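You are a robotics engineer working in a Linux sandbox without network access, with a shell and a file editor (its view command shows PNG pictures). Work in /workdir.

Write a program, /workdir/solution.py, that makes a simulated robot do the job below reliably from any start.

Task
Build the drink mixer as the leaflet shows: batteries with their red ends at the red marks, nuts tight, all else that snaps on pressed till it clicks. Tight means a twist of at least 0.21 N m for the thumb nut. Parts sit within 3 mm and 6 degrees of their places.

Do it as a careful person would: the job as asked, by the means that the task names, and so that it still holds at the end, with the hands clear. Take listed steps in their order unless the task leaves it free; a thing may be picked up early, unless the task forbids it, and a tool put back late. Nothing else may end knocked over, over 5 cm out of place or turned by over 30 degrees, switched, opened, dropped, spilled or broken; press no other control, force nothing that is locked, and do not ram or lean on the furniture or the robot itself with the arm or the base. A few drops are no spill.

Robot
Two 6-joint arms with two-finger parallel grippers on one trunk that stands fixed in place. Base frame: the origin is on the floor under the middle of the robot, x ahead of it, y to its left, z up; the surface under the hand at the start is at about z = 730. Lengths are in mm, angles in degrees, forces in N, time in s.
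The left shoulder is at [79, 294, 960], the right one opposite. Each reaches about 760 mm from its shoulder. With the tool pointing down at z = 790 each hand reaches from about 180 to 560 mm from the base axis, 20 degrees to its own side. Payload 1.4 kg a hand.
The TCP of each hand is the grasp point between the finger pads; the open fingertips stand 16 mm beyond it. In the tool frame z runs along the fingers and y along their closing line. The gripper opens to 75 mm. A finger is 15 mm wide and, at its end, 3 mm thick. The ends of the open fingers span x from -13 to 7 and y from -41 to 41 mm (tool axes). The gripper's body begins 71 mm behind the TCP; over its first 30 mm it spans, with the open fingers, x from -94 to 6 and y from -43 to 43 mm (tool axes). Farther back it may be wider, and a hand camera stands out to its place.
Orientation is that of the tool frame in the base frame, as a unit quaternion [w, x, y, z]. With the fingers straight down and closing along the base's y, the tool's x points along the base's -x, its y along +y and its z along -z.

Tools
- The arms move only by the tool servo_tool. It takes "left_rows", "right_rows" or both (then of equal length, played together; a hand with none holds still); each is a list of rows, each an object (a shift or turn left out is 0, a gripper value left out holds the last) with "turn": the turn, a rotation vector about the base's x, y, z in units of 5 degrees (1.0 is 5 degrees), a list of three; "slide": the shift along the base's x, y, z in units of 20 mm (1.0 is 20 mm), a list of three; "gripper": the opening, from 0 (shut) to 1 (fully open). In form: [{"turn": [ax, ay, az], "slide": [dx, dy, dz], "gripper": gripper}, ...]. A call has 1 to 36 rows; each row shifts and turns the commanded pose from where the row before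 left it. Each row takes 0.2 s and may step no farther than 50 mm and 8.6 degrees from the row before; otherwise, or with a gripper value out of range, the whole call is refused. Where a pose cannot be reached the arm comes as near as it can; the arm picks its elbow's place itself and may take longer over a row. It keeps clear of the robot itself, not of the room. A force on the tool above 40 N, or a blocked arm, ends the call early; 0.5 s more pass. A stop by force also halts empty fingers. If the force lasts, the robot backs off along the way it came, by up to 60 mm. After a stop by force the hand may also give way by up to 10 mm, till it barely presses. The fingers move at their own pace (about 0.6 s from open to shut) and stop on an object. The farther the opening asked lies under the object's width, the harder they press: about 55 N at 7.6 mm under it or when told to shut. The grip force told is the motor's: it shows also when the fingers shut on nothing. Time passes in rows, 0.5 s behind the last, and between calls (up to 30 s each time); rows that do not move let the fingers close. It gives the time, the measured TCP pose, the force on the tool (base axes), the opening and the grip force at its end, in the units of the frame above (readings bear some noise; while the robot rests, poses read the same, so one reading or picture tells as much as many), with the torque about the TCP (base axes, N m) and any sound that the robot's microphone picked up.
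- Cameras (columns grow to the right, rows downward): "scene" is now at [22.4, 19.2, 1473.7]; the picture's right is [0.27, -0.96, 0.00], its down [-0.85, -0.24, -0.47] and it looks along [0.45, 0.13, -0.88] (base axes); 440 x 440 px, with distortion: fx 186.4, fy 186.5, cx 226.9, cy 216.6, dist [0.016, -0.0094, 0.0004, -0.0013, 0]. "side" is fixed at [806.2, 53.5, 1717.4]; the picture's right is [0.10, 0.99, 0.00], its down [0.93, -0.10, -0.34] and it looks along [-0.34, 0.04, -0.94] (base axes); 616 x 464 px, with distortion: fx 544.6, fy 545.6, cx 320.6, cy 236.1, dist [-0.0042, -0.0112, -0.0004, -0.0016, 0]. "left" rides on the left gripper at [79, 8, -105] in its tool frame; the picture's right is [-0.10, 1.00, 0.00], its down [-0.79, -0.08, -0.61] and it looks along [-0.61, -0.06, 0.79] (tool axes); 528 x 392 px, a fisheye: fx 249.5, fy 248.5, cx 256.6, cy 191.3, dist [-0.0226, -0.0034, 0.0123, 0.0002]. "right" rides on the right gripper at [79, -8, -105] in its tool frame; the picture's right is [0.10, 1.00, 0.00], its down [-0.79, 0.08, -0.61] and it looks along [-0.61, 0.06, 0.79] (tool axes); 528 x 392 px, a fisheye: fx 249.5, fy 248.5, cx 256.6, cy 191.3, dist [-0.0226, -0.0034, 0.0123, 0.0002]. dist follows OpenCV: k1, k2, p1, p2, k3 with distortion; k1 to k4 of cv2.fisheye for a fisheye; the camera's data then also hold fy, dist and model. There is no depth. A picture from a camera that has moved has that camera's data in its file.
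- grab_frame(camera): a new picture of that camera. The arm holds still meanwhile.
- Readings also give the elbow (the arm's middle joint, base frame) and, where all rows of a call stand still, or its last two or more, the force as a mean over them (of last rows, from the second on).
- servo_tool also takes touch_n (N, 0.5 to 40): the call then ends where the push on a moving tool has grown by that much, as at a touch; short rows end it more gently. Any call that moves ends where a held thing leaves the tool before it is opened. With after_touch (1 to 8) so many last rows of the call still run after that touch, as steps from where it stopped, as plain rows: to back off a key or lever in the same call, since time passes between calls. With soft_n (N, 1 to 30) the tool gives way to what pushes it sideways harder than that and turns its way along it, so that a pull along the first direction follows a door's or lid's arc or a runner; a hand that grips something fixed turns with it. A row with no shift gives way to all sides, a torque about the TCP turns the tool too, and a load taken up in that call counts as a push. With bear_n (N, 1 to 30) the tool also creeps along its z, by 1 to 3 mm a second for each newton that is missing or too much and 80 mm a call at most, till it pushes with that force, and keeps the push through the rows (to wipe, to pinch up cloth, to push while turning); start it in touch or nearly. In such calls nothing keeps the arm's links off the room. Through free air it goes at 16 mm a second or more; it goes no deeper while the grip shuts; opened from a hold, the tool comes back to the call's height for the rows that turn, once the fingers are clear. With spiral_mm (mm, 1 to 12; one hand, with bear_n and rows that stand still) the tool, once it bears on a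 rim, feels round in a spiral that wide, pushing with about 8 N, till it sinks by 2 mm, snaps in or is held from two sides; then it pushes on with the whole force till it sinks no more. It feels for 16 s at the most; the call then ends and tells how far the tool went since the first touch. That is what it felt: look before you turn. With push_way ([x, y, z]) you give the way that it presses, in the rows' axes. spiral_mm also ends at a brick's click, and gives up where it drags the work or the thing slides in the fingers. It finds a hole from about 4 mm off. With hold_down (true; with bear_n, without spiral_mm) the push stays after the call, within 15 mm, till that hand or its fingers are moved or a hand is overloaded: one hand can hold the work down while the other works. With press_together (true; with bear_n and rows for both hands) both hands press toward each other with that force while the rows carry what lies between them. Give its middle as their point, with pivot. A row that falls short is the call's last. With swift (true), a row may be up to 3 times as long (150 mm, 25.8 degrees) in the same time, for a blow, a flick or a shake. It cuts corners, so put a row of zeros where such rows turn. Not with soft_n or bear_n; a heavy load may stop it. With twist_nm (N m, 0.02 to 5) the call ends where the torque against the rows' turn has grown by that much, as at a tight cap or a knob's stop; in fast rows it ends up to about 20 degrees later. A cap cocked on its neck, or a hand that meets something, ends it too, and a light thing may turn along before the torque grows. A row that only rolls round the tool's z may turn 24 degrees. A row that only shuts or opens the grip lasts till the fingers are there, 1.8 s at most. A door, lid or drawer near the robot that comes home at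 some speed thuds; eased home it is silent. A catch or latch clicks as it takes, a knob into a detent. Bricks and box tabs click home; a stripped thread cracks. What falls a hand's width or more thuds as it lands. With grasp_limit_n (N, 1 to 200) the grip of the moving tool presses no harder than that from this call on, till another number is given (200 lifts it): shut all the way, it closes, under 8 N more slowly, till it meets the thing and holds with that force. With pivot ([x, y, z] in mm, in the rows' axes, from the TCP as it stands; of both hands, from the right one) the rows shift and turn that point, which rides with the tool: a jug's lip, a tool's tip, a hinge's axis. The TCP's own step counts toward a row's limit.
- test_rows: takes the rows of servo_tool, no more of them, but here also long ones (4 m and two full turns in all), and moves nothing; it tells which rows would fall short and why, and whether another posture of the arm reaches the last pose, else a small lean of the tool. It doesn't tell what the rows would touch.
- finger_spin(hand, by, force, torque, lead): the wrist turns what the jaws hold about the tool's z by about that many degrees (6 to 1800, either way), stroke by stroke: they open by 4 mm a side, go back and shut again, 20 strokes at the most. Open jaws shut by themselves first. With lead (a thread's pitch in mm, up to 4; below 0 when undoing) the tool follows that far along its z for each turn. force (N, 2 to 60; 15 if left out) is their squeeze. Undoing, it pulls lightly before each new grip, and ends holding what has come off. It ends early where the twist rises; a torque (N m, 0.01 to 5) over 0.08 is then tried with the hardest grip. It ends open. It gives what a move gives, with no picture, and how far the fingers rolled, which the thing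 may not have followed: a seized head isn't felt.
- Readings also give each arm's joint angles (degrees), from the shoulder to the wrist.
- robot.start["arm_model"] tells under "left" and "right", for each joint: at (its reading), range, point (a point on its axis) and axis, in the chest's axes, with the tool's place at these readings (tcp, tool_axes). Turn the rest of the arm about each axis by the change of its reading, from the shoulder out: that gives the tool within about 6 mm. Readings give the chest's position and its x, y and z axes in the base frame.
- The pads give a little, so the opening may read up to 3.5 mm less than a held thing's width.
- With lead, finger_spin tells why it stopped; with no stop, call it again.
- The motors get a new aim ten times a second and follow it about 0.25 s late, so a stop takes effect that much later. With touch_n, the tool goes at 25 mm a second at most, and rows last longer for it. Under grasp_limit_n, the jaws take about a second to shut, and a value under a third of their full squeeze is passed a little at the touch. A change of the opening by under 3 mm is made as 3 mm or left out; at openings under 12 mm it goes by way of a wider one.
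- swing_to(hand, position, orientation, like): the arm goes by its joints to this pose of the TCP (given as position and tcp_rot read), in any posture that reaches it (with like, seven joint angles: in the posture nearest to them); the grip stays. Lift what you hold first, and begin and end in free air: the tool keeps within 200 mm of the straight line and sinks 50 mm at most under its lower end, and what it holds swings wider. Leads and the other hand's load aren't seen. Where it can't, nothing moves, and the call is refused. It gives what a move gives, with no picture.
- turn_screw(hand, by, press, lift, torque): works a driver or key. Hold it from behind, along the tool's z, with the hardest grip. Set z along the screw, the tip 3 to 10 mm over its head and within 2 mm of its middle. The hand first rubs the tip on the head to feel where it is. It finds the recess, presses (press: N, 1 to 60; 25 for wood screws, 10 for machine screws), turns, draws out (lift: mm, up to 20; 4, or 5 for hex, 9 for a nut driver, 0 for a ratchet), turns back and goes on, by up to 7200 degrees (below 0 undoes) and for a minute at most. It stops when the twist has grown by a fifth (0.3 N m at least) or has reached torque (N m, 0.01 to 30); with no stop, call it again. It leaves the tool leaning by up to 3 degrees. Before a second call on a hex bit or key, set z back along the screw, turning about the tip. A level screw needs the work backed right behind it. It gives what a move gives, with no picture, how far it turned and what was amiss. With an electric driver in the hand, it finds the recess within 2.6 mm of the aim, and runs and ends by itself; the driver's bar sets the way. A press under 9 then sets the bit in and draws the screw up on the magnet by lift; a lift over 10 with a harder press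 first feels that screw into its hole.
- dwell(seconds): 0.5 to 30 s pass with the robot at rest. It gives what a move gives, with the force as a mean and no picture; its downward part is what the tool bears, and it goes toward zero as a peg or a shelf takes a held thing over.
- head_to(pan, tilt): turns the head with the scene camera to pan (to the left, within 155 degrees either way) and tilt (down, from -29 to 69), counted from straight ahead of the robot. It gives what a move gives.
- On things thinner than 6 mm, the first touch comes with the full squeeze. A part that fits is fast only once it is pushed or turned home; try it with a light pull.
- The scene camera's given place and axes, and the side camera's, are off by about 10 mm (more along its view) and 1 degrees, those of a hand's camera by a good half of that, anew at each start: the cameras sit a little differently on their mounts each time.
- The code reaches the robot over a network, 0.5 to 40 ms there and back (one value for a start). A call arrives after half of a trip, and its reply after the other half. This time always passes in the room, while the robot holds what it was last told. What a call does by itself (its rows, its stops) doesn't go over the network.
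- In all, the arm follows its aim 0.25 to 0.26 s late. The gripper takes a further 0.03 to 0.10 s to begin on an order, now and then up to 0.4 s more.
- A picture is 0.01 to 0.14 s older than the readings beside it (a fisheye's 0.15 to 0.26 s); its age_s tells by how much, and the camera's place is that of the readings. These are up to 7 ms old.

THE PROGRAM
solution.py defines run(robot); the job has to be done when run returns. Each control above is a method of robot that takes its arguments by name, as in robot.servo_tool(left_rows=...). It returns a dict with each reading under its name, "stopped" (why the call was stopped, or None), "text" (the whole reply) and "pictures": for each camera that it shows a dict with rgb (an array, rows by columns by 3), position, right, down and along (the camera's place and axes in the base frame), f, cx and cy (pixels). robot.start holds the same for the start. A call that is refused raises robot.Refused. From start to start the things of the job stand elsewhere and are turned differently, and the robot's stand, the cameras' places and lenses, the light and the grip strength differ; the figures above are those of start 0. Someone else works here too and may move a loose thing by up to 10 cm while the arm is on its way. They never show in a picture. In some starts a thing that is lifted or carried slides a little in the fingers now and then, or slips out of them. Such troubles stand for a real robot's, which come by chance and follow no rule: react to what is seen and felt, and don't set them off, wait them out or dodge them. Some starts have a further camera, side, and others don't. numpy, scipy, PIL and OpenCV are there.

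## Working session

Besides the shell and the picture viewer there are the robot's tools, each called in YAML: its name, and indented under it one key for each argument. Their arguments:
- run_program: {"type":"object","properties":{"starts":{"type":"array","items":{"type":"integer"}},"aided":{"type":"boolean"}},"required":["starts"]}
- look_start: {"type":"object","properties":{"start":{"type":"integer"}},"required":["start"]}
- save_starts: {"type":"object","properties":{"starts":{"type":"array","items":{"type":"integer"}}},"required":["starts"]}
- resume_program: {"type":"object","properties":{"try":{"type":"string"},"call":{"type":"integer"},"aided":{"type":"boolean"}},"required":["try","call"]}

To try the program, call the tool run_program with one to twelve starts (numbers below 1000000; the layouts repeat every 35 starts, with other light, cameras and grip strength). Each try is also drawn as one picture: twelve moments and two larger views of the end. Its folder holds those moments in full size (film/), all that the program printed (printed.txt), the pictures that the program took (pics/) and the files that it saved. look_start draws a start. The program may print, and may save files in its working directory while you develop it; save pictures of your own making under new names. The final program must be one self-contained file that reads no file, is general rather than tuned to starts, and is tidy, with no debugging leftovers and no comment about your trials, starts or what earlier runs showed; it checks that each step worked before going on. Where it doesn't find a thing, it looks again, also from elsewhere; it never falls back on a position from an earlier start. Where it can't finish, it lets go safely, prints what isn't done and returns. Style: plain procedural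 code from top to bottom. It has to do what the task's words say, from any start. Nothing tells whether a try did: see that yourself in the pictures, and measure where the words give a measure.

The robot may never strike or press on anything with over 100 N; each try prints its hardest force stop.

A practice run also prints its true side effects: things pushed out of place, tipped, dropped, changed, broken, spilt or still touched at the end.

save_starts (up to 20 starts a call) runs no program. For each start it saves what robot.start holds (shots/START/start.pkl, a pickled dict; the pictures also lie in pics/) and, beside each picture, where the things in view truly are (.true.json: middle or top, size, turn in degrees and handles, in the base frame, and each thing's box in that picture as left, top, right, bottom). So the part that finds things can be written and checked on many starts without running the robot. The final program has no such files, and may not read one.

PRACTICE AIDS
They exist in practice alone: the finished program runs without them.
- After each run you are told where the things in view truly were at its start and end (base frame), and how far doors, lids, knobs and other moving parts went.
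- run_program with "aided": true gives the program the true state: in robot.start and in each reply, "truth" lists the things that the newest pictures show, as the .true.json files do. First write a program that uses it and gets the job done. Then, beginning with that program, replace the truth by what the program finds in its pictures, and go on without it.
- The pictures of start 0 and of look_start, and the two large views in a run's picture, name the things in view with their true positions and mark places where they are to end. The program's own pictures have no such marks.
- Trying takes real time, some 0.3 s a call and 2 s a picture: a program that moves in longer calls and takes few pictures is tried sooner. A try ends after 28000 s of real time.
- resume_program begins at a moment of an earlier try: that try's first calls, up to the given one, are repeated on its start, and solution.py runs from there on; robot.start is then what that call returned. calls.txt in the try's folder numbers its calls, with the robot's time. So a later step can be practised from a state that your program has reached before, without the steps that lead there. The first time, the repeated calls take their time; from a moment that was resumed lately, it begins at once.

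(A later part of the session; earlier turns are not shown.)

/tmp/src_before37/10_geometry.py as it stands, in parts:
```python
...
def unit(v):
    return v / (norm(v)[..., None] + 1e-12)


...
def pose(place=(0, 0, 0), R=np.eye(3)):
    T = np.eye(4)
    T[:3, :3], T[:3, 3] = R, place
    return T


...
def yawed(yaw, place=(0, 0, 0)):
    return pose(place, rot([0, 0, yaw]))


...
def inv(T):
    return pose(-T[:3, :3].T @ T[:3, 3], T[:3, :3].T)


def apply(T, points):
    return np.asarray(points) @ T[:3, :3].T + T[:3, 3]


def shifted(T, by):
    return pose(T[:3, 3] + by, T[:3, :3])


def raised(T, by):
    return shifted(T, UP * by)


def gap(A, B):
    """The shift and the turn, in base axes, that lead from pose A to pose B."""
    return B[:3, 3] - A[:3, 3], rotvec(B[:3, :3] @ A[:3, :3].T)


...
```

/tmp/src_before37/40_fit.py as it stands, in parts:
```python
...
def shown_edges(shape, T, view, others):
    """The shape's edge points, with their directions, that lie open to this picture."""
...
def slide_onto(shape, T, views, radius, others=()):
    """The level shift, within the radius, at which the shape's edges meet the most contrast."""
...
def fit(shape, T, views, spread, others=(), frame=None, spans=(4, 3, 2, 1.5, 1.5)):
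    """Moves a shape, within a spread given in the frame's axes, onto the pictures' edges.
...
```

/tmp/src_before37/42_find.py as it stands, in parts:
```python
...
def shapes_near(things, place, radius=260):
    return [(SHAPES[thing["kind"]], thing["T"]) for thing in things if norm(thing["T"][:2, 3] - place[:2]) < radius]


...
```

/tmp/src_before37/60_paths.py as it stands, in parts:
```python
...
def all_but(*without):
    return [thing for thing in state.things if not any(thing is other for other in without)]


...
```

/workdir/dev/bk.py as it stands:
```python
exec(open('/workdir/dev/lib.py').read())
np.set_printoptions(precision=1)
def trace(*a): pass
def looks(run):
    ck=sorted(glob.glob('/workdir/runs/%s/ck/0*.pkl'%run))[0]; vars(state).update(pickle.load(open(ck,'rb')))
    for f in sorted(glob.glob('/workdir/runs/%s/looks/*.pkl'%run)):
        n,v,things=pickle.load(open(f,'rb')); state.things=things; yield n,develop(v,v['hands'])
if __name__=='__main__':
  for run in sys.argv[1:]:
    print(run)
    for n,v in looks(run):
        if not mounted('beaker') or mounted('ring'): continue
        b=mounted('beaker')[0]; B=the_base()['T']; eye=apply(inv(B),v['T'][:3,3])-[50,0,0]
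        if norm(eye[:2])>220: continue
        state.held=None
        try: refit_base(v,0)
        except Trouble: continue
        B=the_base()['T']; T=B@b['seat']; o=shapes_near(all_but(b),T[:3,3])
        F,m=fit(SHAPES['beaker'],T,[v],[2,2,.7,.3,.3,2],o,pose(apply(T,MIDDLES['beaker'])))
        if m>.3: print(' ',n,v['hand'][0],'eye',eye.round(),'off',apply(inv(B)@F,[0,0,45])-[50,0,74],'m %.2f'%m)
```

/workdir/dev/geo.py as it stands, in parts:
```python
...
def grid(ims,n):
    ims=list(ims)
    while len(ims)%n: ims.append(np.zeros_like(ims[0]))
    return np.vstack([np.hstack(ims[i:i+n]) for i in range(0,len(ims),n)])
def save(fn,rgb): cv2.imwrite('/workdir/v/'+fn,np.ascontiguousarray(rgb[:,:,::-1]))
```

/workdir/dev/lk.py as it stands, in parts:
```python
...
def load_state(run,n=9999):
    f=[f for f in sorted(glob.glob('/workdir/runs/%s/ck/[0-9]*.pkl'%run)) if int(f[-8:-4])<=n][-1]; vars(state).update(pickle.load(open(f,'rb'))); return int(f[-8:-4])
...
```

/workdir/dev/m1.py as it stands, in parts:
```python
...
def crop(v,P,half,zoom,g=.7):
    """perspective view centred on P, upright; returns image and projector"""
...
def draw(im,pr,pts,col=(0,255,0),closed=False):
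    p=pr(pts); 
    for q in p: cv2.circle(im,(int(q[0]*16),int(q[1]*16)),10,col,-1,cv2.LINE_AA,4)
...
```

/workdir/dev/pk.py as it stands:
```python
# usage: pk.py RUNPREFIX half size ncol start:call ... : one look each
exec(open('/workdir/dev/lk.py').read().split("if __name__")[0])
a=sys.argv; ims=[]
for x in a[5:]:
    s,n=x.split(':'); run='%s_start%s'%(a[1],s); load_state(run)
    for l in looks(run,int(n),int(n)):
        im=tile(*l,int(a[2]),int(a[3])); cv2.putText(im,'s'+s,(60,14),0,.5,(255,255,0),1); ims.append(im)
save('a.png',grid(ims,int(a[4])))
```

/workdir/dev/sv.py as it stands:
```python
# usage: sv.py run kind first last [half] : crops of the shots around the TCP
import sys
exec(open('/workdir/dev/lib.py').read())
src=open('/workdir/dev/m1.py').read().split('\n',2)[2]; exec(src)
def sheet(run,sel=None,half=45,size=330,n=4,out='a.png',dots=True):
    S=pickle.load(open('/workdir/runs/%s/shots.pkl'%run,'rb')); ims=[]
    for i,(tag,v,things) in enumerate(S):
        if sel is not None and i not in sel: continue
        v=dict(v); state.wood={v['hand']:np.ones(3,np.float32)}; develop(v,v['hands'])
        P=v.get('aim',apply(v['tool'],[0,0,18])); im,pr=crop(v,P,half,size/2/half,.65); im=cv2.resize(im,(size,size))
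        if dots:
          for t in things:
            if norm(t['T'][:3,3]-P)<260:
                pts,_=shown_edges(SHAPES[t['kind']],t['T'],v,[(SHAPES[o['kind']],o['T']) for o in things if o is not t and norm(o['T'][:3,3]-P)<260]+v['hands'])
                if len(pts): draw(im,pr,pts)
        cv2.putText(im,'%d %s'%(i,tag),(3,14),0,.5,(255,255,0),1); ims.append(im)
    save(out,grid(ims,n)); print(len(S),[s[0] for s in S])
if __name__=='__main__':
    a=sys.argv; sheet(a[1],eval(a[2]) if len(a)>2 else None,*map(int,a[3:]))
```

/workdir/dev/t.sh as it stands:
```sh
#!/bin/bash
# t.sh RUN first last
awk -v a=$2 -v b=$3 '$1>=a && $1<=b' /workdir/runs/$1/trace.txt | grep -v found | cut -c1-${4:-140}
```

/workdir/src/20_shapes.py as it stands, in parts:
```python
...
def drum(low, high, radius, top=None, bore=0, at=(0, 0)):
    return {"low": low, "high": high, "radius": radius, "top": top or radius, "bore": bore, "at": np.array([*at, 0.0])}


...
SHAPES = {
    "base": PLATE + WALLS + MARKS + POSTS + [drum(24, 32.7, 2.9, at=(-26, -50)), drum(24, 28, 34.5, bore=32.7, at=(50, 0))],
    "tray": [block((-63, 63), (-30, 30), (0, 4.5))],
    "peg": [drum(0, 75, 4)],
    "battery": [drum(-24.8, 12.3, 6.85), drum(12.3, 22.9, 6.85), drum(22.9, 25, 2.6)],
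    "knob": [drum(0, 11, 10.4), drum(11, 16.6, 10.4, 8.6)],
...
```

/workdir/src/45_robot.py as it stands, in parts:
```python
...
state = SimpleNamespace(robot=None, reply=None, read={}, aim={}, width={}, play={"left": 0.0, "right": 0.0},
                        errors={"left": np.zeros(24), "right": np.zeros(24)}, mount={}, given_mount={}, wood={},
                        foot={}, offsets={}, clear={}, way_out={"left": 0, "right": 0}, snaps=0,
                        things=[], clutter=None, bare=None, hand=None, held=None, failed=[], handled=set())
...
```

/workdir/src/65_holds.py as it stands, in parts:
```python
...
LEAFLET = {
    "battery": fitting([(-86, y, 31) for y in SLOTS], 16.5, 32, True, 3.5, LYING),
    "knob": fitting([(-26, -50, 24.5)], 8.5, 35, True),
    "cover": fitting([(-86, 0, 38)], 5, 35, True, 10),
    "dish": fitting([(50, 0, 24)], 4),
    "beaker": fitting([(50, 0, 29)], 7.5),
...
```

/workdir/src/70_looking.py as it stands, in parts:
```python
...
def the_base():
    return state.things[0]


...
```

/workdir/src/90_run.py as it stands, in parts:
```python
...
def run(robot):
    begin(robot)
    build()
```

```bash
cd /workdir && dev/t.sh 038_start187 1005 1250 110 | grep -v " base \| fit " | head -36; echo; dev/t.sh 038_start187 1500 1640 110 | grep -v " base \| fit " | head -24;  python3 dev/pk.py 038 70 330 4 187:1019 187:1076 187:1112 187:1555
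```

```text
1015   touch (0, 0) -3.5 [0.9 1.5 0.6] [ 0.3 -0.2 -0. ] F[-0.7  0.   2. ]
1015   down 0.5 [0.9 1.5 0.6] [ 0.3 -0.2 -0. ] F[-0.7  0.   2. ]
1019   SITS dish [1.  1.6 0.8] [ 0.3 -0.5  0. ] m 0.35 0.36 c 0.09
1019 CK 1220s cpu 222s
1019 JOB beaker [257.8 214.3] [50.  0.] ('right', 6) tilt 20 90 180 merit 46
1045   shut beaker [-0.7  0.3 -0.4] [ 0.1  0.3 -0.1] w 57.5
1046   in hand [ 1.  -0.2  0.2] [-0.9 -0.7  0. ] m 0.42
1048   in hand [ 0.  -0.1  0.5] [-0.2 -0.2  0. ] m 0.51 0.50 0.20 0.17
1051   in hand [-0.5 -0.2  0.2] [-0.1  0.3  0. ] m 0.46 0.46 0.21 0.17
1056   in hand [-0.  -0.   0.2] [-0.  -0.1  0. ] m 0.51 0.50 0.22 0.17
1066   touch (0, 0) -7.6 [ 0.3  0.  -0.1] [-0.1  0.2 -0. ] F[-0.3  1.3  1. ]
1070   down -1.0 [ 0.2  0.7 -1. ] [0.1 0.2 0.1] F[-0.2  1.2  5.7]
1073   centred [ 0.1 -0.4  0.8] [-0.2  0.2  0.1] F[-1.8 -0.1 -0.6]
1076   SITS beaker [ 4.  -1.2 -0.5] [ 0.2 -0.8 -0. ] m 0.66 0.66 c 0.86
1076 CK 1261s cpu 229s
1076 JOB beaker [431.  -81.3] [50.  0.] ('right', 4) tilt 0 195 180 merit 58
1101   shut beaker [ 0.  -0.7 -0.4] [-0.1 -0.2  0.1] w 57.3
1102   in hand [-2.8  0.4 -0.2] [0.2 2.  0. ] m 0.61
1104   in hand [-0.3  0.4 -0.1] [ 0.3  0.3 -0. ] m 0.60 0.58 0.22 0.19
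1107   in hand [ 0.2 -0.2 -0.1] [-0.1 -0.1 -0. ] m 0.57 0.57 0.13 0.14
1109   in hand [-0.2  0.2  0. ] [0.1 0.1 0. ] m 0.57 0.56 0.16 0.17
1117   touch (0, 0) 3.1 [ 1.1  0.4 10.6] [ 0.1 -0.1 -0.1] F[ 0.6 -0.7  6.3]
1128   touch (-2.3, 0) 2.8 [ 2.6  2.  10.3] [ 0.4  0.2 -0.2] F[0.2 1.1 3.1]
1138   touch (2.3, 0) 3.6 [-3.7  0.  11.1] [0.1 0.2 0.2] F[0.5 0.3 4.3]
1150   touch (-1.2, 2) 3.7 [ 1.4 -2.3 11.2] [-0.2  0.2 -0.2] F[-0.1 -0.3  4.4]
1158   touch (-1.2, -2) 3.0 [ 1.2  2.8 10.5] [0.2 0.1 0.2] F[-1.8 -0.7  3.2]
1166   touch (1.2, 2) 3.7 [-0.8 -2.3 11.2] [-0.  -0.1 -0.1] F[-2.3 -2.2  2.4]
1175   touch (1.2, -2) 3.1 [-1.5  2.4 10.6] [ 0.1  0.3 -0.2] F[-1.5 -1.6  2. ]
1186   touch (0, 0) 2.9 [-0.  -0.  10.4] [0.1 0.1 0.1] F[1.4 0.  4.3]
1198   touch (-4.5, 0) -2.0 [4.3 0.7 5.5] [0.1 0.  0. ] F[3.4 1.9 6. ]
1208   touch (4.5, 0) 3.9 [-4.9 -0.2 11.4] [-0.  0. -0.] F[2.5 1.  4.3]
1222   touch (-3.5, 2) -2.3 [ 3.6 -1.4  5.2] [ 0.1  0.  -0.1] F[1.8 1.9 5. ]
1235   touch (-3.5, -2) -2.4 [4.1 2.  5.1] [ 0.1 -0.1 -0. ] F[ 0.  -0.2  2.6]
1246   touch (3.5, 2) 4.4 [-4.2 -1.9 11.9] [0.1 0.1 0.2] F[0.4 0.3 3.1]

1508 CK 1546s cpu 255s
1508 JOB beaker [268.  101.2] [50.  0.] ('right', 5) tilt 10 135 195 merit 57
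1522   shut beaker [ 0.7 -1.5  0.5] [-0.4 -0.4  0.1] w 57.7
1523   in hand [ 0.7 -1.5  0.2] [-1.  -0.1 -0. ] m 0.45
1525   in hand [ 0.1 -0.1 -0. ] [-0.1 -0.  -0. ] m 0.50 0.50 0.19 0.20
1528   in hand [-0.1 -0.1  0.3] [-0.1 -0.   0. ] m 0.55 0.55 0.23 0.16
1530   in hand [-0.3 -0.1  0. ] [-0.1  0.1  0. ] m 0.57 0.56 0.22 0.18
1540   touch (0, 0) -7.6 [ 0.3 -0.2 -0.1] [-0.1  0.1 -0.1] F[1.7 0.7 0.5]
1542   down -0.5 [ 0.7 -0.  -0.5] [-0.  -0.1 -0.1] F[-1.2 -0.8  1.1]
1552   centred [ 0.8 -0.8  1.5] [ 0.  -0.1 -0. ] F[ 0.2  0.6 -0.3]
1555   SITS beaker [ 1.5 -2.7 -0.2] [-0.5  0.7 -0. ] m 0.60 0.60 c 0.45
1555 CK 1587s cpu 263s
1555 JOB beaker [429.4 -81.6] [50.  0.] ('right', 4) tilt 0 195 180 merit 51
1570   shut beaker [ 0.3  1.5 -1.4] [-0.1 -0.1  0.4] w 57.8
1571   in hand [-4.2  1.6 -0.3] [0.9 2.8 0. ] m 0.62
1573   in hand [-0.2  0.4 -0.2] [ 0.3  0.2 -0. ] m 0.56 0.56 0.16 0.14
1577   in hand [ 0.  -0.1  0. ] [ 0. -0.  0.] m 0.53 0.53 0.17 0.17
1584   in hand [-0.3  0.1 -0. ] [0.1 0.2 0. ] m 0.52 0.51 0.17 0.16
1598   touch (0, 0) -3.8 [-0.  -0.7  3.7] [ 0.   0.  -0.1] F[1.6 1.4 4.5]
1611   touch (-2.3, 0) -3.4 [1.6 1.2 4.2] [ 0.5  0.4 -0.1] F[1.6 0.8 0.7]
1621   touch (2.3, 0) -1.1 [-1.2 -0.6  6.4] [ 0.1 -0.   0.1] F[0.2 0.4 3.6]
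1637   touch (-1.2, 2) -3.8 [ 1.5 -1.7  3.7] [ 0.   0.  -0.1] F[2.8 0.4 6.6]
```

View /workdir/v/a.png

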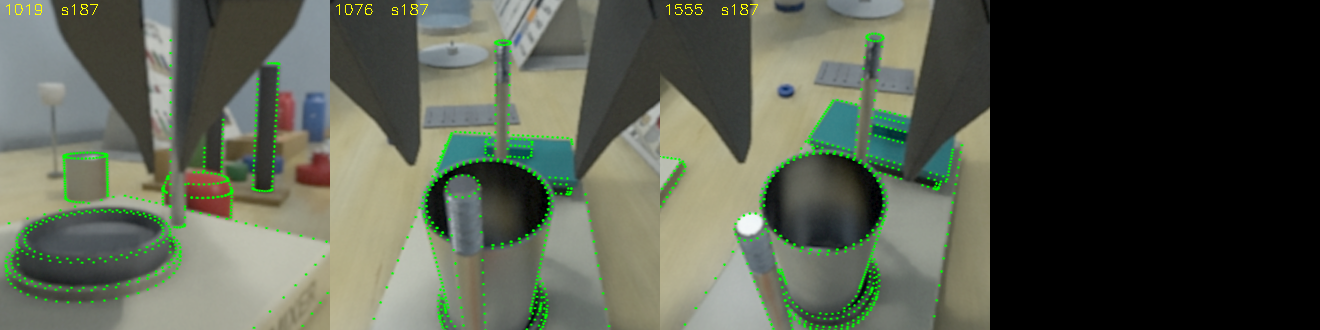

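```bash
cd /workdir && cat > /tmp/b4.py <<'E'
exec(open('/workdir/dev/bk.py').read().split("if __name__")[0])
for run,ns in(('038_start187',(1048,1051,1056,1076,1104,1107,1109,1555,1577,1584)),('038_start179',(939,1009,1066)),('038_start175',(949,1047))):
  for n,v in looks(run):
    if n not in ns: continue
    b=[t for t in state.things if t['kind']=='beaker'][0]; B=the_base()['T']; held=len(v['hands'])>2
    T=v['hands'][2][1] if held else B@LEAFLET['beaker'].seats[0]; o=shapes_near(all_but(b),T[:3,3]); w=dict(v,hands=v['hands'][:2])
    fr=pose(apply(T,[0,0,84])); r=[]
    for s in ([T,raised(T,-4),shifted(T,4*unit(fr[:3,3]-v['T'][:3,3]))] if held else [T,slide_onto(SHAPES['beaker'],T,[w],8,o)]):
        F,m=fit(SHAPES['beaker'],s,[w],[1,1,1.5,1,1,1] if held else [2,2,.7,1,1,2],o,fr); r+=[B[:3,:3].T@(apply(F,[0,0,0 if held else 45])-apply(T,[0,0,0 if held else 45])),'%.2f'%m]
    print(run[-3:],n,'held' if held else 'seat',*r)
E
python3 /tmp/b4.py
```

```text
187 1048 held [1.5 0.3 0.4] 0.44 [1.4 0.3 0.1] 0.44 [ 1.5 -0.1  0.1] 0.46
187 1051 held [ 2.1 -0.1  0.1] 0.53 [ 1.4  0.3 -0.3] 0.43 [ 1.6 -0.1 -0.6] 0.50
187 1056 held [ 1.6 -0.1 -0.2] 0.51 [ 1.   0.3 -0.6] 0.43 [ 1.1 -0.2 -0.8] 0.47
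187 1076 seat [ 5.3 -1.1  1. ] 0.59 [ 5.4 -1.   1.1] 0.59
187 1104 held [-4.   0.5 -0.8] 0.40 [-1.4  0.2  0.1] 0.40 [-4.7  0.8 -1.7] 0.41
187 1107 held [-4.3  2.2 -0.7] 0.37 [-1.5  0.8  0.2] 0.34 [-4.8  2.2 -2.5] 0.44
187 1109 held [-1.4  1.1  0.5] 0.39 [-1.9  1.3  0. ] 0.38 [-4.4  2.1 -2.3] 0.44
187 1555 seat [ 2.3 -2.3  0.1] 0.53 [ 2.4 -2.2  0.2] 0.52
187 1577 held [-3.9  2.  -0.9] 0.36 [-4.2  2.  -1.5] 0.37 [-4.4  2.1 -1.5] 0.35
187 1584 held [0.8 0.3 1.1] 0.36 [ 0.9  0.2 -0.2] 0.30 [-4.2  2.2 -1.1] 0.36
179 939 seat [-1.  -3.6  1. ] 0.72 [-1.  -3.9  1. ] 0.72
179 1009 seat [ 0.7 -2.6  0.9] 0.46 [ 0.7 -2.6  0.9] 0.46
179 1066 seat [ 2.1 -0.4  1.1] 0.49 [ 2.1 -0.4  1. ] 0.48
175 949 seat [ 1.8  1.3 -0.4] 0.50 [ 1.9  1.3 -0.3] 0.49
175 1047 seat [1.7 1.1 0.6] 0.36 [1.7 1.1 0.5] 0.36
```

```bash
cd /workdir && cat > /tmp/b5.py <<'E'
exec(open('/workdir/dev/bk.py').read().split("if __name__")[0])
import re
OLD=[drum(1, 89.8, 26.3, 28.3), drum(89.7, 89.8, 28.3)]
for run in ['038_start%d'%s for s in (175,178,179,187,188,191,196)]:
  ns=[int(l.split()[0])+1 for l in open('runs/%s/trace.txt'%run) if 'shut beaker' in l]
  for n,v in looks(run):
    if n not in ns: continue
    b=[t for t in state.things if t['kind']=='beaker'][0]; T=v['hands'][2][1]; o=shapes_near(all_but(b),T[:3,3]); w=dict(v,hands=v['hands'][:2])
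    c=v['tool'][:3,1]; fr=yawed(np.degrees(np.arctan2(-c[0],c[1])),apply(v['tool'],b['grip']['pinch'])); r=[]
    for S in (OLD,SHAPES['beaker']):
        F,m=fit(S,T,[w],[1,1,.3,.7,1,1],o,fr); r+=['|',gap(inv(fr)@T,inv(fr)@F)[0],(inv(fr)@F)[:3,3]-(inv(fr)@T)[:3,3]-0,apply(inv(fr)@F,[0,0,84])-apply(inv(fr)@T,[0,0,84]),'%.2f'%m]; del r[-3]
    print(run[-3:],n,b['grip']['tilt'],*r)
E
python3 /tmp/b5.py
```

```text
175 902 28 | [-0.9  0.7  0.2] [ 0.6 -0.3  0.1] 0.35 | [0.3 2.2 0.2] [0.4 0.6 0.2] 0.23
175 973 0 | [-2.  -0.6 -0.1] [-1.   0.1 -0.1] 0.56 | [-0.6  0.4  0. ] [-1.4  0.1  0. ] 0.32
178 340 20 | [1.3 0.2 0.2] [ 0.9 -0.1  0.2] 0.52 | [-0.4  0.3  0.2] [-0.3 -0.   0.2] 0.44
178 712 20 | [ 1.1  0.4 -0. ] [ 0.5 -0.1 -0. ] 0.54 | [-0.3  0.3  0.1] [-0.7 -0.2  0.1] 0.47
179 908 75 | [1.  0.  0.1] [-0.2  0.6  0.1] 0.54 | [ 1.8  0.8 -0.2] [ 1.   0.3 -0.2] 0.60
179 961 0 | [-1.8 -1.3 -0.1] [-2.3 -0.2 -0.2] 0.67 | [-0.4 -0.2 -0.3] [-1.2  0.  -0.3] 0.44
179 1029 10 | [ 2.8 -1.7  0.2] [2.2 0.1 0.2] 0.62 | [ 2.1 -1.3  0.1] [1.5 0.3 0.1] 0.38
187 747 20 | [2.7 0.5 0.1] [ 0.  -0.2 -0.1] 0.53 | [-0.8 -0.2 -0. ] [-1.  -0.2 -0.1] 0.42
187 1046 20 | [ 1.  -0.2  0.2] [-0.1  1.2  0.2] 0.42 | [-1.2 -0.3  0.2] [-0.4  0.3  0.2] 0.40
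187 1102 0 | [-2.8  0.4 -0.2] [ 0.2  0.2 -0.2] 0.61 | [-1.3 -0.4  0. ] [-0.2  0.1  0. ] 0.44
187 1523 10 | [ 0.7 -1.5  0.2] [0.5 0.  0.1] 0.45 | [-0.4 -1.9  0.1] [-0.1  0.6  0.1] 0.32
187 1571 0 | [-4.2  1.6 -0.3] [-0.   0.3 -0.3] 0.62 | [-2.5  0.6 -0.1] [-0.4  0.2 -0. ] 0.44
188 418 48 | [-0.8 -0.3  0.4] [ 0.3 -0.5  0.3] 0.42 | [-0.9 -0.1  0.3] [-0.1 -0.3  0.3] 0.52
188 839 20 | [ 0.7 -0.7  0.1] [ 0.1 -0.4  0.1] 0.44 | [-1.1 -0.4  0.1] [-1.1 -0.3  0.1] 0.42
191 666 42 | [-1.1 -0.6  0.3] [ 0.8 -1.1  0.3] 0.44 | [0.6 0.4 0.5] [ 0.8 -0.3  0.5] 0.48
191 778 20 | [0.3 0.4 0.3] [0.3 0.2 0.3] 0.58 | [-1.4  0.4  0.2] [-0.8  0.2  0.2] 0.48
196 467 28 | [ 2.4 -0.7  0.1] [ 1.1 -0.3  0.1] 0.45 | [ 0.4 -0.5  0. ] [-0.1 -0.2  0.1] 0.41
```

```bash
cd /workdir && cat > /tmp/b2.py <<'E'
exec(open('/workdir/dev/lk.py').read().split("if __name__")[0])
ims=[]
for run,n in (('038_start187',1102),('038_start187',1046),('038_start179',908)):
    load_state(run); n,v,th=next(looks(run,n,n)); T=v['hands'][2][1]
    P=apply(T,[0,0,70]); im,pr=crop(v,P,50,4.46,.65); 
    pts,_=shown_edges(SHAPES['beaker'],T,v,v['hands'][:2]); draw(im,pr,pts); ims.append(cv2.resize(im,(446,446)))
save('a.png',grid(ims,3))
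E
python3 /tmp/b2.py
```

```text
(no output)
```

View /workdir/v/a.png

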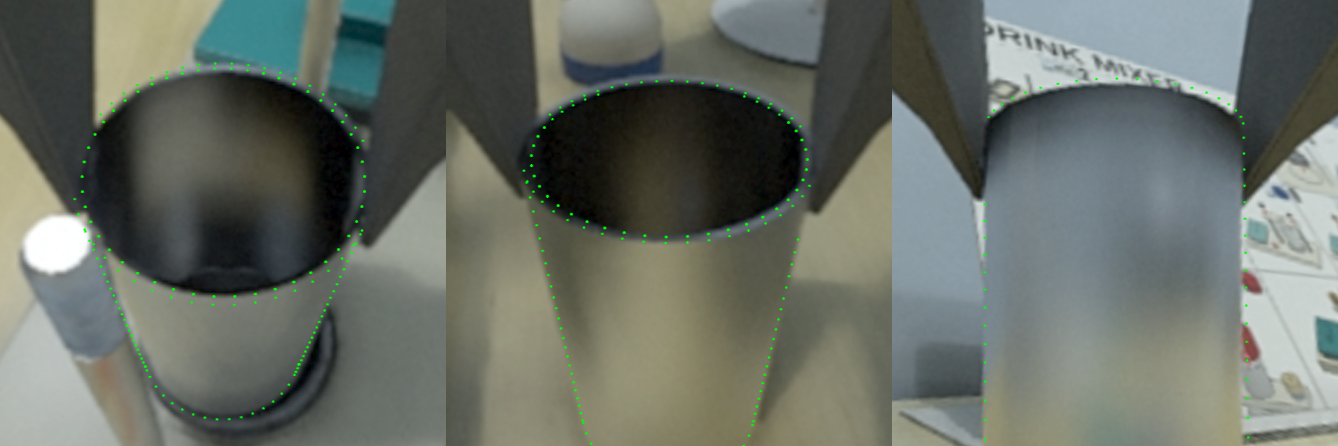

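```bash
cd /workdir && dev/t.sh 038_start194 700 727 120; awk '$1>=709 && $1<=726' runs/038_start194/servo.txt | cut -c1-150; for x in 175 178 179 181 196; do grep -B3 TROUBLE runs/038_start$x/trace.txt | grep -v "found\|CK\|^--" | cut -c1-130 | head -17 | sed "s/^/$x: /"; done | grep -v "181: .*cannot"
```

```text
701   fit sleeve [0.1 0.1 0.1] [-0. -0.  0.] m 0.44 c 0.69
702   shut sleeve [-1.1 -0.2 -0.3] [ 0.2 -0.1  0.3] w 16.9
703   in hand [ 0.5 -0.3  0.1] [-0.3  0.1 -0. ] m 0.44
705   in hand [0.5 0.1 0.2] [ 0.  -0.4  0. ] m 0.52 0.38 0.36 0.34
708   in hand [-0.   0.1  0. ] [ 0.1  0.  -0. ] m 0.55 0.42 0.43 0.39
720   fit sleeve [-0.6  1.1 -0.7] [-0.1 -0.2  0. ] m 0.61 c 0.80
720 CK 709s cpu 96s
720 JOB sleeve [ 334.3 -173.3] [104.   0.] ('left', 18) tilt 28 345 270 merit 45
726   fit sleeve [ 5.7  4.2 -0.1] [ 0. -0.  0.] m 0.10 c 0.00
726 TROUBLE the sleeve is not where it was @ fit_next pick grasp refit
709 r 5 [ -1.7   2.4 -31.4] [0.1 0.8 0.5] -> [ 335.7 -164.8  816.1] [ 21.2  23.9   0.  114.7  39.4  89.5  33.7] [-0.3 -0.5 -0.9] 16.9 921.2
710 r 2 [ 0.3  0.6 -1.2] [-0.1 -0.2  0.1] -> [ 334.8 -164.3  814.2] [ 21.4  24.3   0.  114.7  39.3  89.4  33.7] [-0.2 -0.7  0.6] 16.9 922.1
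711 r 2 [1.  0.2 0.3] [ 0.1 -0.3 -0.1] -> [ 335.8 -163.3  814.2] [ 21.5  24.3   0.  114.7  39.   89.5  33.9] [0.  0.  0.4] 16.9 923.0
712 r 2 [ 0.1 -0.5 -2.5] [-0.  -0.1 -0. ] -> [ 337.7 -162.6  813.6] [ 21.5  24.3   0.  114.7  38.4  89.5  33.9] [ 0.3 -0.3  0.8] 16.9 924.0
713 r 2 [-1.2 -1.  -2.5] [-0.1  0.1  0. ] -> [ 336.1 -163.7  810.6] [ 21.4  24.4   0.  115.4  37.7  89.5  33.8] [-0.4 -0.9  0.9] 16.9 924.9
714 r 2 [ 0.1 -0.4 -2.5] [-0.1  0.1 -0. ] -> [ 335.9 -164.   808.3] [ 21.4  24.7   0.  115.6  37.3  89.5  33.8] [0.2 0.  0.6] 16.9 925.8
715 r 2 [ 0.3 -0.4 -2.5] [-0.1  0.  -0. ] -> [ 336.3 -164.8  807.5] [ 21.3  24.7   0.  115.7  37.   89.5  33.7] [-0.8  0.8  2.4] 16.9 926.7
716 r 2 [ 0.2 -0.2 -2.5] [-0.1  0.1 -0.1] -> [ 336.4 -164.8  807.3] [ 21.3  24.7   0.  115.7  37.   89.5  33.7] [-1.4 -0.7  5.7] 16.9 927.6
717 r 2 [1.  1.  5.6] [ 0.4 -0.5  0.1] -> [ 336.2 -164.5  807.8] [ 21.3  24.7   0.  115.7  37.1  89.5  33.7] [-1.1  0.3  0.3] 16.9 928.6
718 r 2 [0 0 0] [0 0 0] -> [ 336.2 -164.4  807.7] [ 21.3  24.7   0.  115.7  37.1  89.5  33.7] [-0.3  0.3  0.1] 31.7 929.7
719 r 5 [-0.1 -0.3 36. ] [-0. -0. -0.] -> [ 335.5 -165.2  840.8] [ 21.2  20.9   0.  112.5  44.6  89.5  33.6] [ 0.3 -0.5 -0.8] 31.7 931.2
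721 r 2 [-0.6 -0.5 -2.9] [-0.1  0.4  0. ] -> [ 336.5 -165.   840.6] [ 21.2  20.9   0.  112.5  44.2  89.5  33.6] [ 0.2  0.2 -0.1] 31.7 937.5
722 r 21 [ -97.5 -269.7  139.9] [ -3.1   0.4 -15.3] -> [ 240.1 -434.4  979.7] [-34.6  -3.    0.  107.2  73.4  91.1  -6.9] [ 1.4 -0.3 -0.7] 31.7 942.4
723 l 2 [0 0 0] [0 0 0] -> [227.2 431.  979.9] [-35.9  -3.3   0.  108.   75.6  91.4  -5.7] [ 1.4  0.2 -0.1] 31.3 943.6
724 l 36 [ 145.7 -560.3  -49.6] [  0.4 -23.9 -58.1] -> [ 371.9 -127.8  932.7] [ 56.2  48.4   0.   47.9  59.8 104.2  26.7] [ 4.3 -5.6  0.9] 31.3 951.5
725 l 3 [-32.9 -39.4  -6.8] [-1.6 -0.9 -3.3] -> [ 339.2 -167.6  928.4] [ 61.5  51.8   0.   43.   59.9 104.7  28.3] [-0.9  2.4  0. ] 31.3 952.6
175: 112   in hand [ 0.2  0.  -0.1] [ 0.1 -0.2  0. ] m 0.56 0.56 0.18 0.13
175: 116   in hand [-0.1  0.1  0. ] [-0.   0.2 -0. ] m 0.49 0.50 0.19 0.15
175: 130   fit motor [-0.3 -0.9 -0.3] [ 0.   0.1 -0. ] m 0.35 c 0.00
175: 130 TROUBLE the motor is not where it was @ place_base move_away relocate set_down refit
175: 1232   base [-8.  -0.6  1.2] [-0.3  0.3  0. ] m 0.56
175: 1238   in hand [ 0.1 -0.  -0. ] [-0.  -0.1  0. ] m 0.82 0.59 0.55 0.57
175: 1238   base [-1.8  0.3  0.6] [-0.1 -0.2  0. ] m 0.21
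175: 1238 TROUBLE the base is not where it was @ fit_next mount <genexpr> insert refit_base
175: 1701   base [-10.6   2.1  -3.9] [0.5 1.5 0.2] m 0.45
175: 1702    ! left hand out of reach, approached as far as the arm can: row 3 (row 3: joint 4 at its end (1 is at the shoulder); short
175: 1702   held back [-0.8 -0.5 -6. ] [0.1 0.7 0.1] [-2.6, 1.7, -3.8]
175: 1702 TROUBLE the hand is held back @ fit_nuts tighten settle
175: 1975   base [-3.6 -1.6 -1.4] [ 0.3 -0.2  0.3] m 0.53
175: 1988   stroke 0 151 [ 9.3 15.9  7.4] 166.0 [0.09, 0.64, 0.09]
175: 1994   held back [-4.4 30.1 -1.1] [6.4 3.3 0.6] [1.7, -5.5, 1.4]
175: 1994 TROUBLE the hand is held back @ fit_nuts tighten settle
178: 1550   fit motor [-0.   0.   0.1] [-0. -0. -0.] m 0.30 c 0.00
178: 1553   fit motor [ 0. -0. -0.] [-0. -0.  0.] m 0.21 c 0.00
178: 1554   shut motor [-1.2  1.3 -0.6] [-0.2 -0.3  0.4] w 0.0
178: 1556 TROUBLE the fingers missed the motor @ fit_next pick grasp
179: 222   base [-0.1  0.3  0.2] [-0. -0.  0.] m 0.48
179: 223   shut base [-1.   0.6 -0.5] [ 0.2 -0.5 -0.2] w 58.4
179: 232   base [9.1 4.1 0.2] [-0.1 -0.2  1.5] m 0.25
179: 232 TROUBLE the base is not where it was @ place_base drag_base refit_base
179: 738 RAKE dish [767.1 328.7] left tilt 52 [-89.9  -3.7   0. ] ease 67
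179: 743   fit dish [-7.6 -0.9 -0.5] [-0. -0. -0.] m 0.11 c 0.16
179: 743 TROUBLE the dish is not where it was @ fit_next move_away rake refit
181: 283   base [ 5.8  2.  -0.1] [0.2 0.2 0.2] m 0.61
181: 287   in hand [-0.   0.1  0.1] [ 0.   0.  -0.1] m 0.61 0.52 0.25 0.36
181: 287   base [ 0.5  1.1 -0. ] [ 0.  -0.3 -0.4] m 0.22
181: 287 TROUBLE the base is not where it was @ fit_next mount <genexpr> insert refit_base
181: 492   base [-0.1 -0.  -0. ] [ 0.  -0.   0.1] m 0.44
181: 492   SITS battery [ 0.4 -0.1  0.3] [-0.  -0.3 -0.7] m 0.37 0.35 c 0.46
196: 665   shut bridge [0.3 0.1 0.1] [ 0.  -0.2  0.2] w 42.9
196: 666   in hand [ 0.8 -0.5  0.1] [ 0.   0.  -0.8] m 0.47
196: 667    ! stopped in row 6 (right hand): the held thing left the tool; the commanded pose is now the measured one
196: 667 TROUBLE the bridge slipped out of the fingers @ fit_next pick back_out follow steer servo
196: 1121   stroke 14 123 [0.8 3.5 0.1] 159.0 [0.12, 0.09, -0.06]
196: 1141   tight [ 0. 10. 13. 17. 25. 19. 24. 37. 40. 40. 46.]
196: 1142 TROUBLE the nut cannot be reached @ fit_nuts fit_next move_away
```

```bash
cd /workdir && python3 dev/pk.py 038 110 320 4 175:130 178:1546 178:1553 179:232 175:1232 175:1238 181:283 181:287; dev/t.sh 038_start178 1535 1556 130; dev/t.sh 038_start175 1215 1238 130;  awk '$1>=1228 && $1<=1238' runs/038_start175/servo.txt | cut -c1-150; awk '$1>=280 && $1<=287' runs/038_start181/servo.txt | cut -c1-150
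```

```text
1536   down -1.7 [ 4.2 -1.3 -1.6] [-0.3 -0.5  0.1] F[-3.4 -2.3  3.6]
1540   base [-0.2  1.2 -0.4] [-0.  -0.1 -0.1] m 0.54
1540   SITS whisk [ 0.5 -0.6  0.2] [ 0.  -0.5 -0. ] m 0.37 0.37 c 0.38
1540 CK 1650s cpu 139s
1540 JOB motor [ 323.4 -403.7] [50.  0.] ('right', 6) tilt 20 300 345 merit 56
1546   fit motor [1.9 0.1 0.2] [-0.1  0.  -0. ] m 0.60 c 0.97
1550   fit motor [-0.   0.   0.1] [-0. -0. -0.] m 0.30 c 0.00
1553   fit motor [ 0. -0. -0.] [-0. -0.  0.] m 0.21 c 0.00
1554   shut motor [-1.2  1.3 -0.6] [-0.2 -0.3  0.4] w 0.0
1556 TROUBLE the fingers missed the motor @ fit_next pick grasp
1222   touch (1.2, -2) -7.9 [ -2.6  -3.4 138.2] [-0.5  0.2 -0.1] F[0.6 0.7 1.4]
1222   down 138.1 [ -2.6  -3.4 138.2] [-0.5  0.2 -0.1] F[0.6 0.7 1.4]
1223   pushed [ -3.2   9.5 117.5] [ 3.3 -0.  -0.6] F[ 4.  -2.   2.2]
1232   in hand [3.  0.4 0.1] [ 0.2 -1.7  0. ] m 0.84 0.58 0.58 0.60
1232   base [-8.  -0.6  1.2] [-0.3  0.3  0. ] m 0.56
1238   in hand [ 0.1 -0.  -0. ] [-0.  -0.1  0. ] m 0.82 0.59 0.55 0.57
1238   base [-1.8  0.3  0.6] [-0.1 -0.2  0. ] m 0.21
1238 TROUBLE the base is not where it was @ fit_next mount <genexpr> insert refit_base
1228 l 2 [-1.4  0.2 -2.5] [ 0.1  0.2 -0.1] -> [486.6  79.6 996.3] [ 33.3   5.4   0.  122.9 -18.  110.3  10.5] [-0.8  0.7  3.4] 16.4 1548.9
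1229 l 3 [ 2.8 -0.6 17.9] [-1.1 -2.   0.6] -> [486.5  79.5 997.6] [ 33.4   5.3   0.  122.9 -18.  110.5  10.4] [0.5 0.1 0.9] 16.4 1550.0
1230 l 7 [-0.7  1.3 55.8] [ 0. -0.  0.] -> [ 486.8   80.5 1049.7] [ 33.2   1.6   0.  114.2  -5.5 110.3  10.4] [ 1.6  0.2 -1.8] 16.4 1552.0
1231 l 3 [1.  4.6 3.7] [ 0.6  0.5 -0.1] -> [ 487.5   82.6 1055. ] [ 32.9   1.5   0.  112.7  -3.2 109.9  10.3] [-0.8 -0.3 -1.1] 16.4 1553.1
1233 l 3 [ -5.9   2.7 -13.6] [ 0.   2.2 -0.1] -> [ 482.    86.  1044.1] [ 32.6   1.    0.  114.1  -2.3 109.2  11. ] [-0.5  0.2  0.1] 16.4 1554.4
1234 l 2 [-0.4 -0.7 -4.7] [-0.   0.4 -0. ] -> [ 481.4   86.5 1041.3] [ 32.4   1.    0.  114.7  -2.7 108.7  11.2] [ 0.5 -0.4 -0.8] 16.4 1555.3
1235 l 2 [ 0.1 -1.  -1.5] [0.1 0.1 0.1] -> [ 480.8   87.5 1039.1] [ 32.4   1.    0.  114.9  -2.7 109.   11.3] [ 2.  -2.2  0.2] 16.4 1556.4
1236 l 2 [ 0.6 -1.8  0.2] [ 0.  -0.1 -0.2] -> [ 480.7   85.5 1039.2] [ 32.6   1.1   0.  114.7  -2.6 109.   11.3] [-1.7  0.3 -0.6] 16.4 1557.3
1237 l 2 [ 0.2 -1.2  0.1] [ 0.  -0.1 -0.1] -> [ 481.    84.4 1038.7] [ 32.7   1.4   0.  114.6  -2.8 109.1  11.3] [-0.4  0.5 -0.2] 16.4 1558.3
280 r 2 [-1.9 -0.9 -6.6] [-0.5  0.5 -0.1] -> [362.5 -64.8 789.9] [ 35.4  32.9   0.  106.5  40.1  98.8 106.6] [-1.3 -2.4  0.3] 12.6 358.8
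281 r 2 [-0.5  0.  -2.3] [-0.1  0.2  0.1] -> [362.9 -64.8 789.2] [ 35.4  32.9   0.  106.6  39.8  98.8 106.6] [ 0.   0.2 -0.8] 12.6 359.7
282 r 36 [154.5  52.8  27.4] [ 12.8  -2.3 162.5] -> [516.9 -10.  815. ] [ 33.9  67.3   0.   37.2  64.1  82.2 -57.6] [-7.5 -5.5 -0.6] 12.6 367.9
284 r 3 [  6.9  -1.4 -10.5] [-0.1  0.8 -0.2] -> [521.2 -11.8 802.3] [ 33.4  70.2   0.   34.2  64.7  81.9 -58. ] [-7.4 -2.8 -0.6] 12.6 369.4
285 r 2 [ 1.5 -0.   0.1] [ 0.1 -0.  -0.2] -> [521.6 -13.2 800.7] [ 33.3  72.2   0.   30.6  67.1  81.8 -57.8] [-9.4 -4.9 -0.9] 12.6 370.4
286 r 2 [2.  1.7 1.8] [ 0.3 -0.5  0.1] -> [524.1 -11.4 802.5] [ 33.3  73.    0.   28.6  67.8  81.9 -57.9] [ 2.   1.9 -0.1] 12.6 371.3
```

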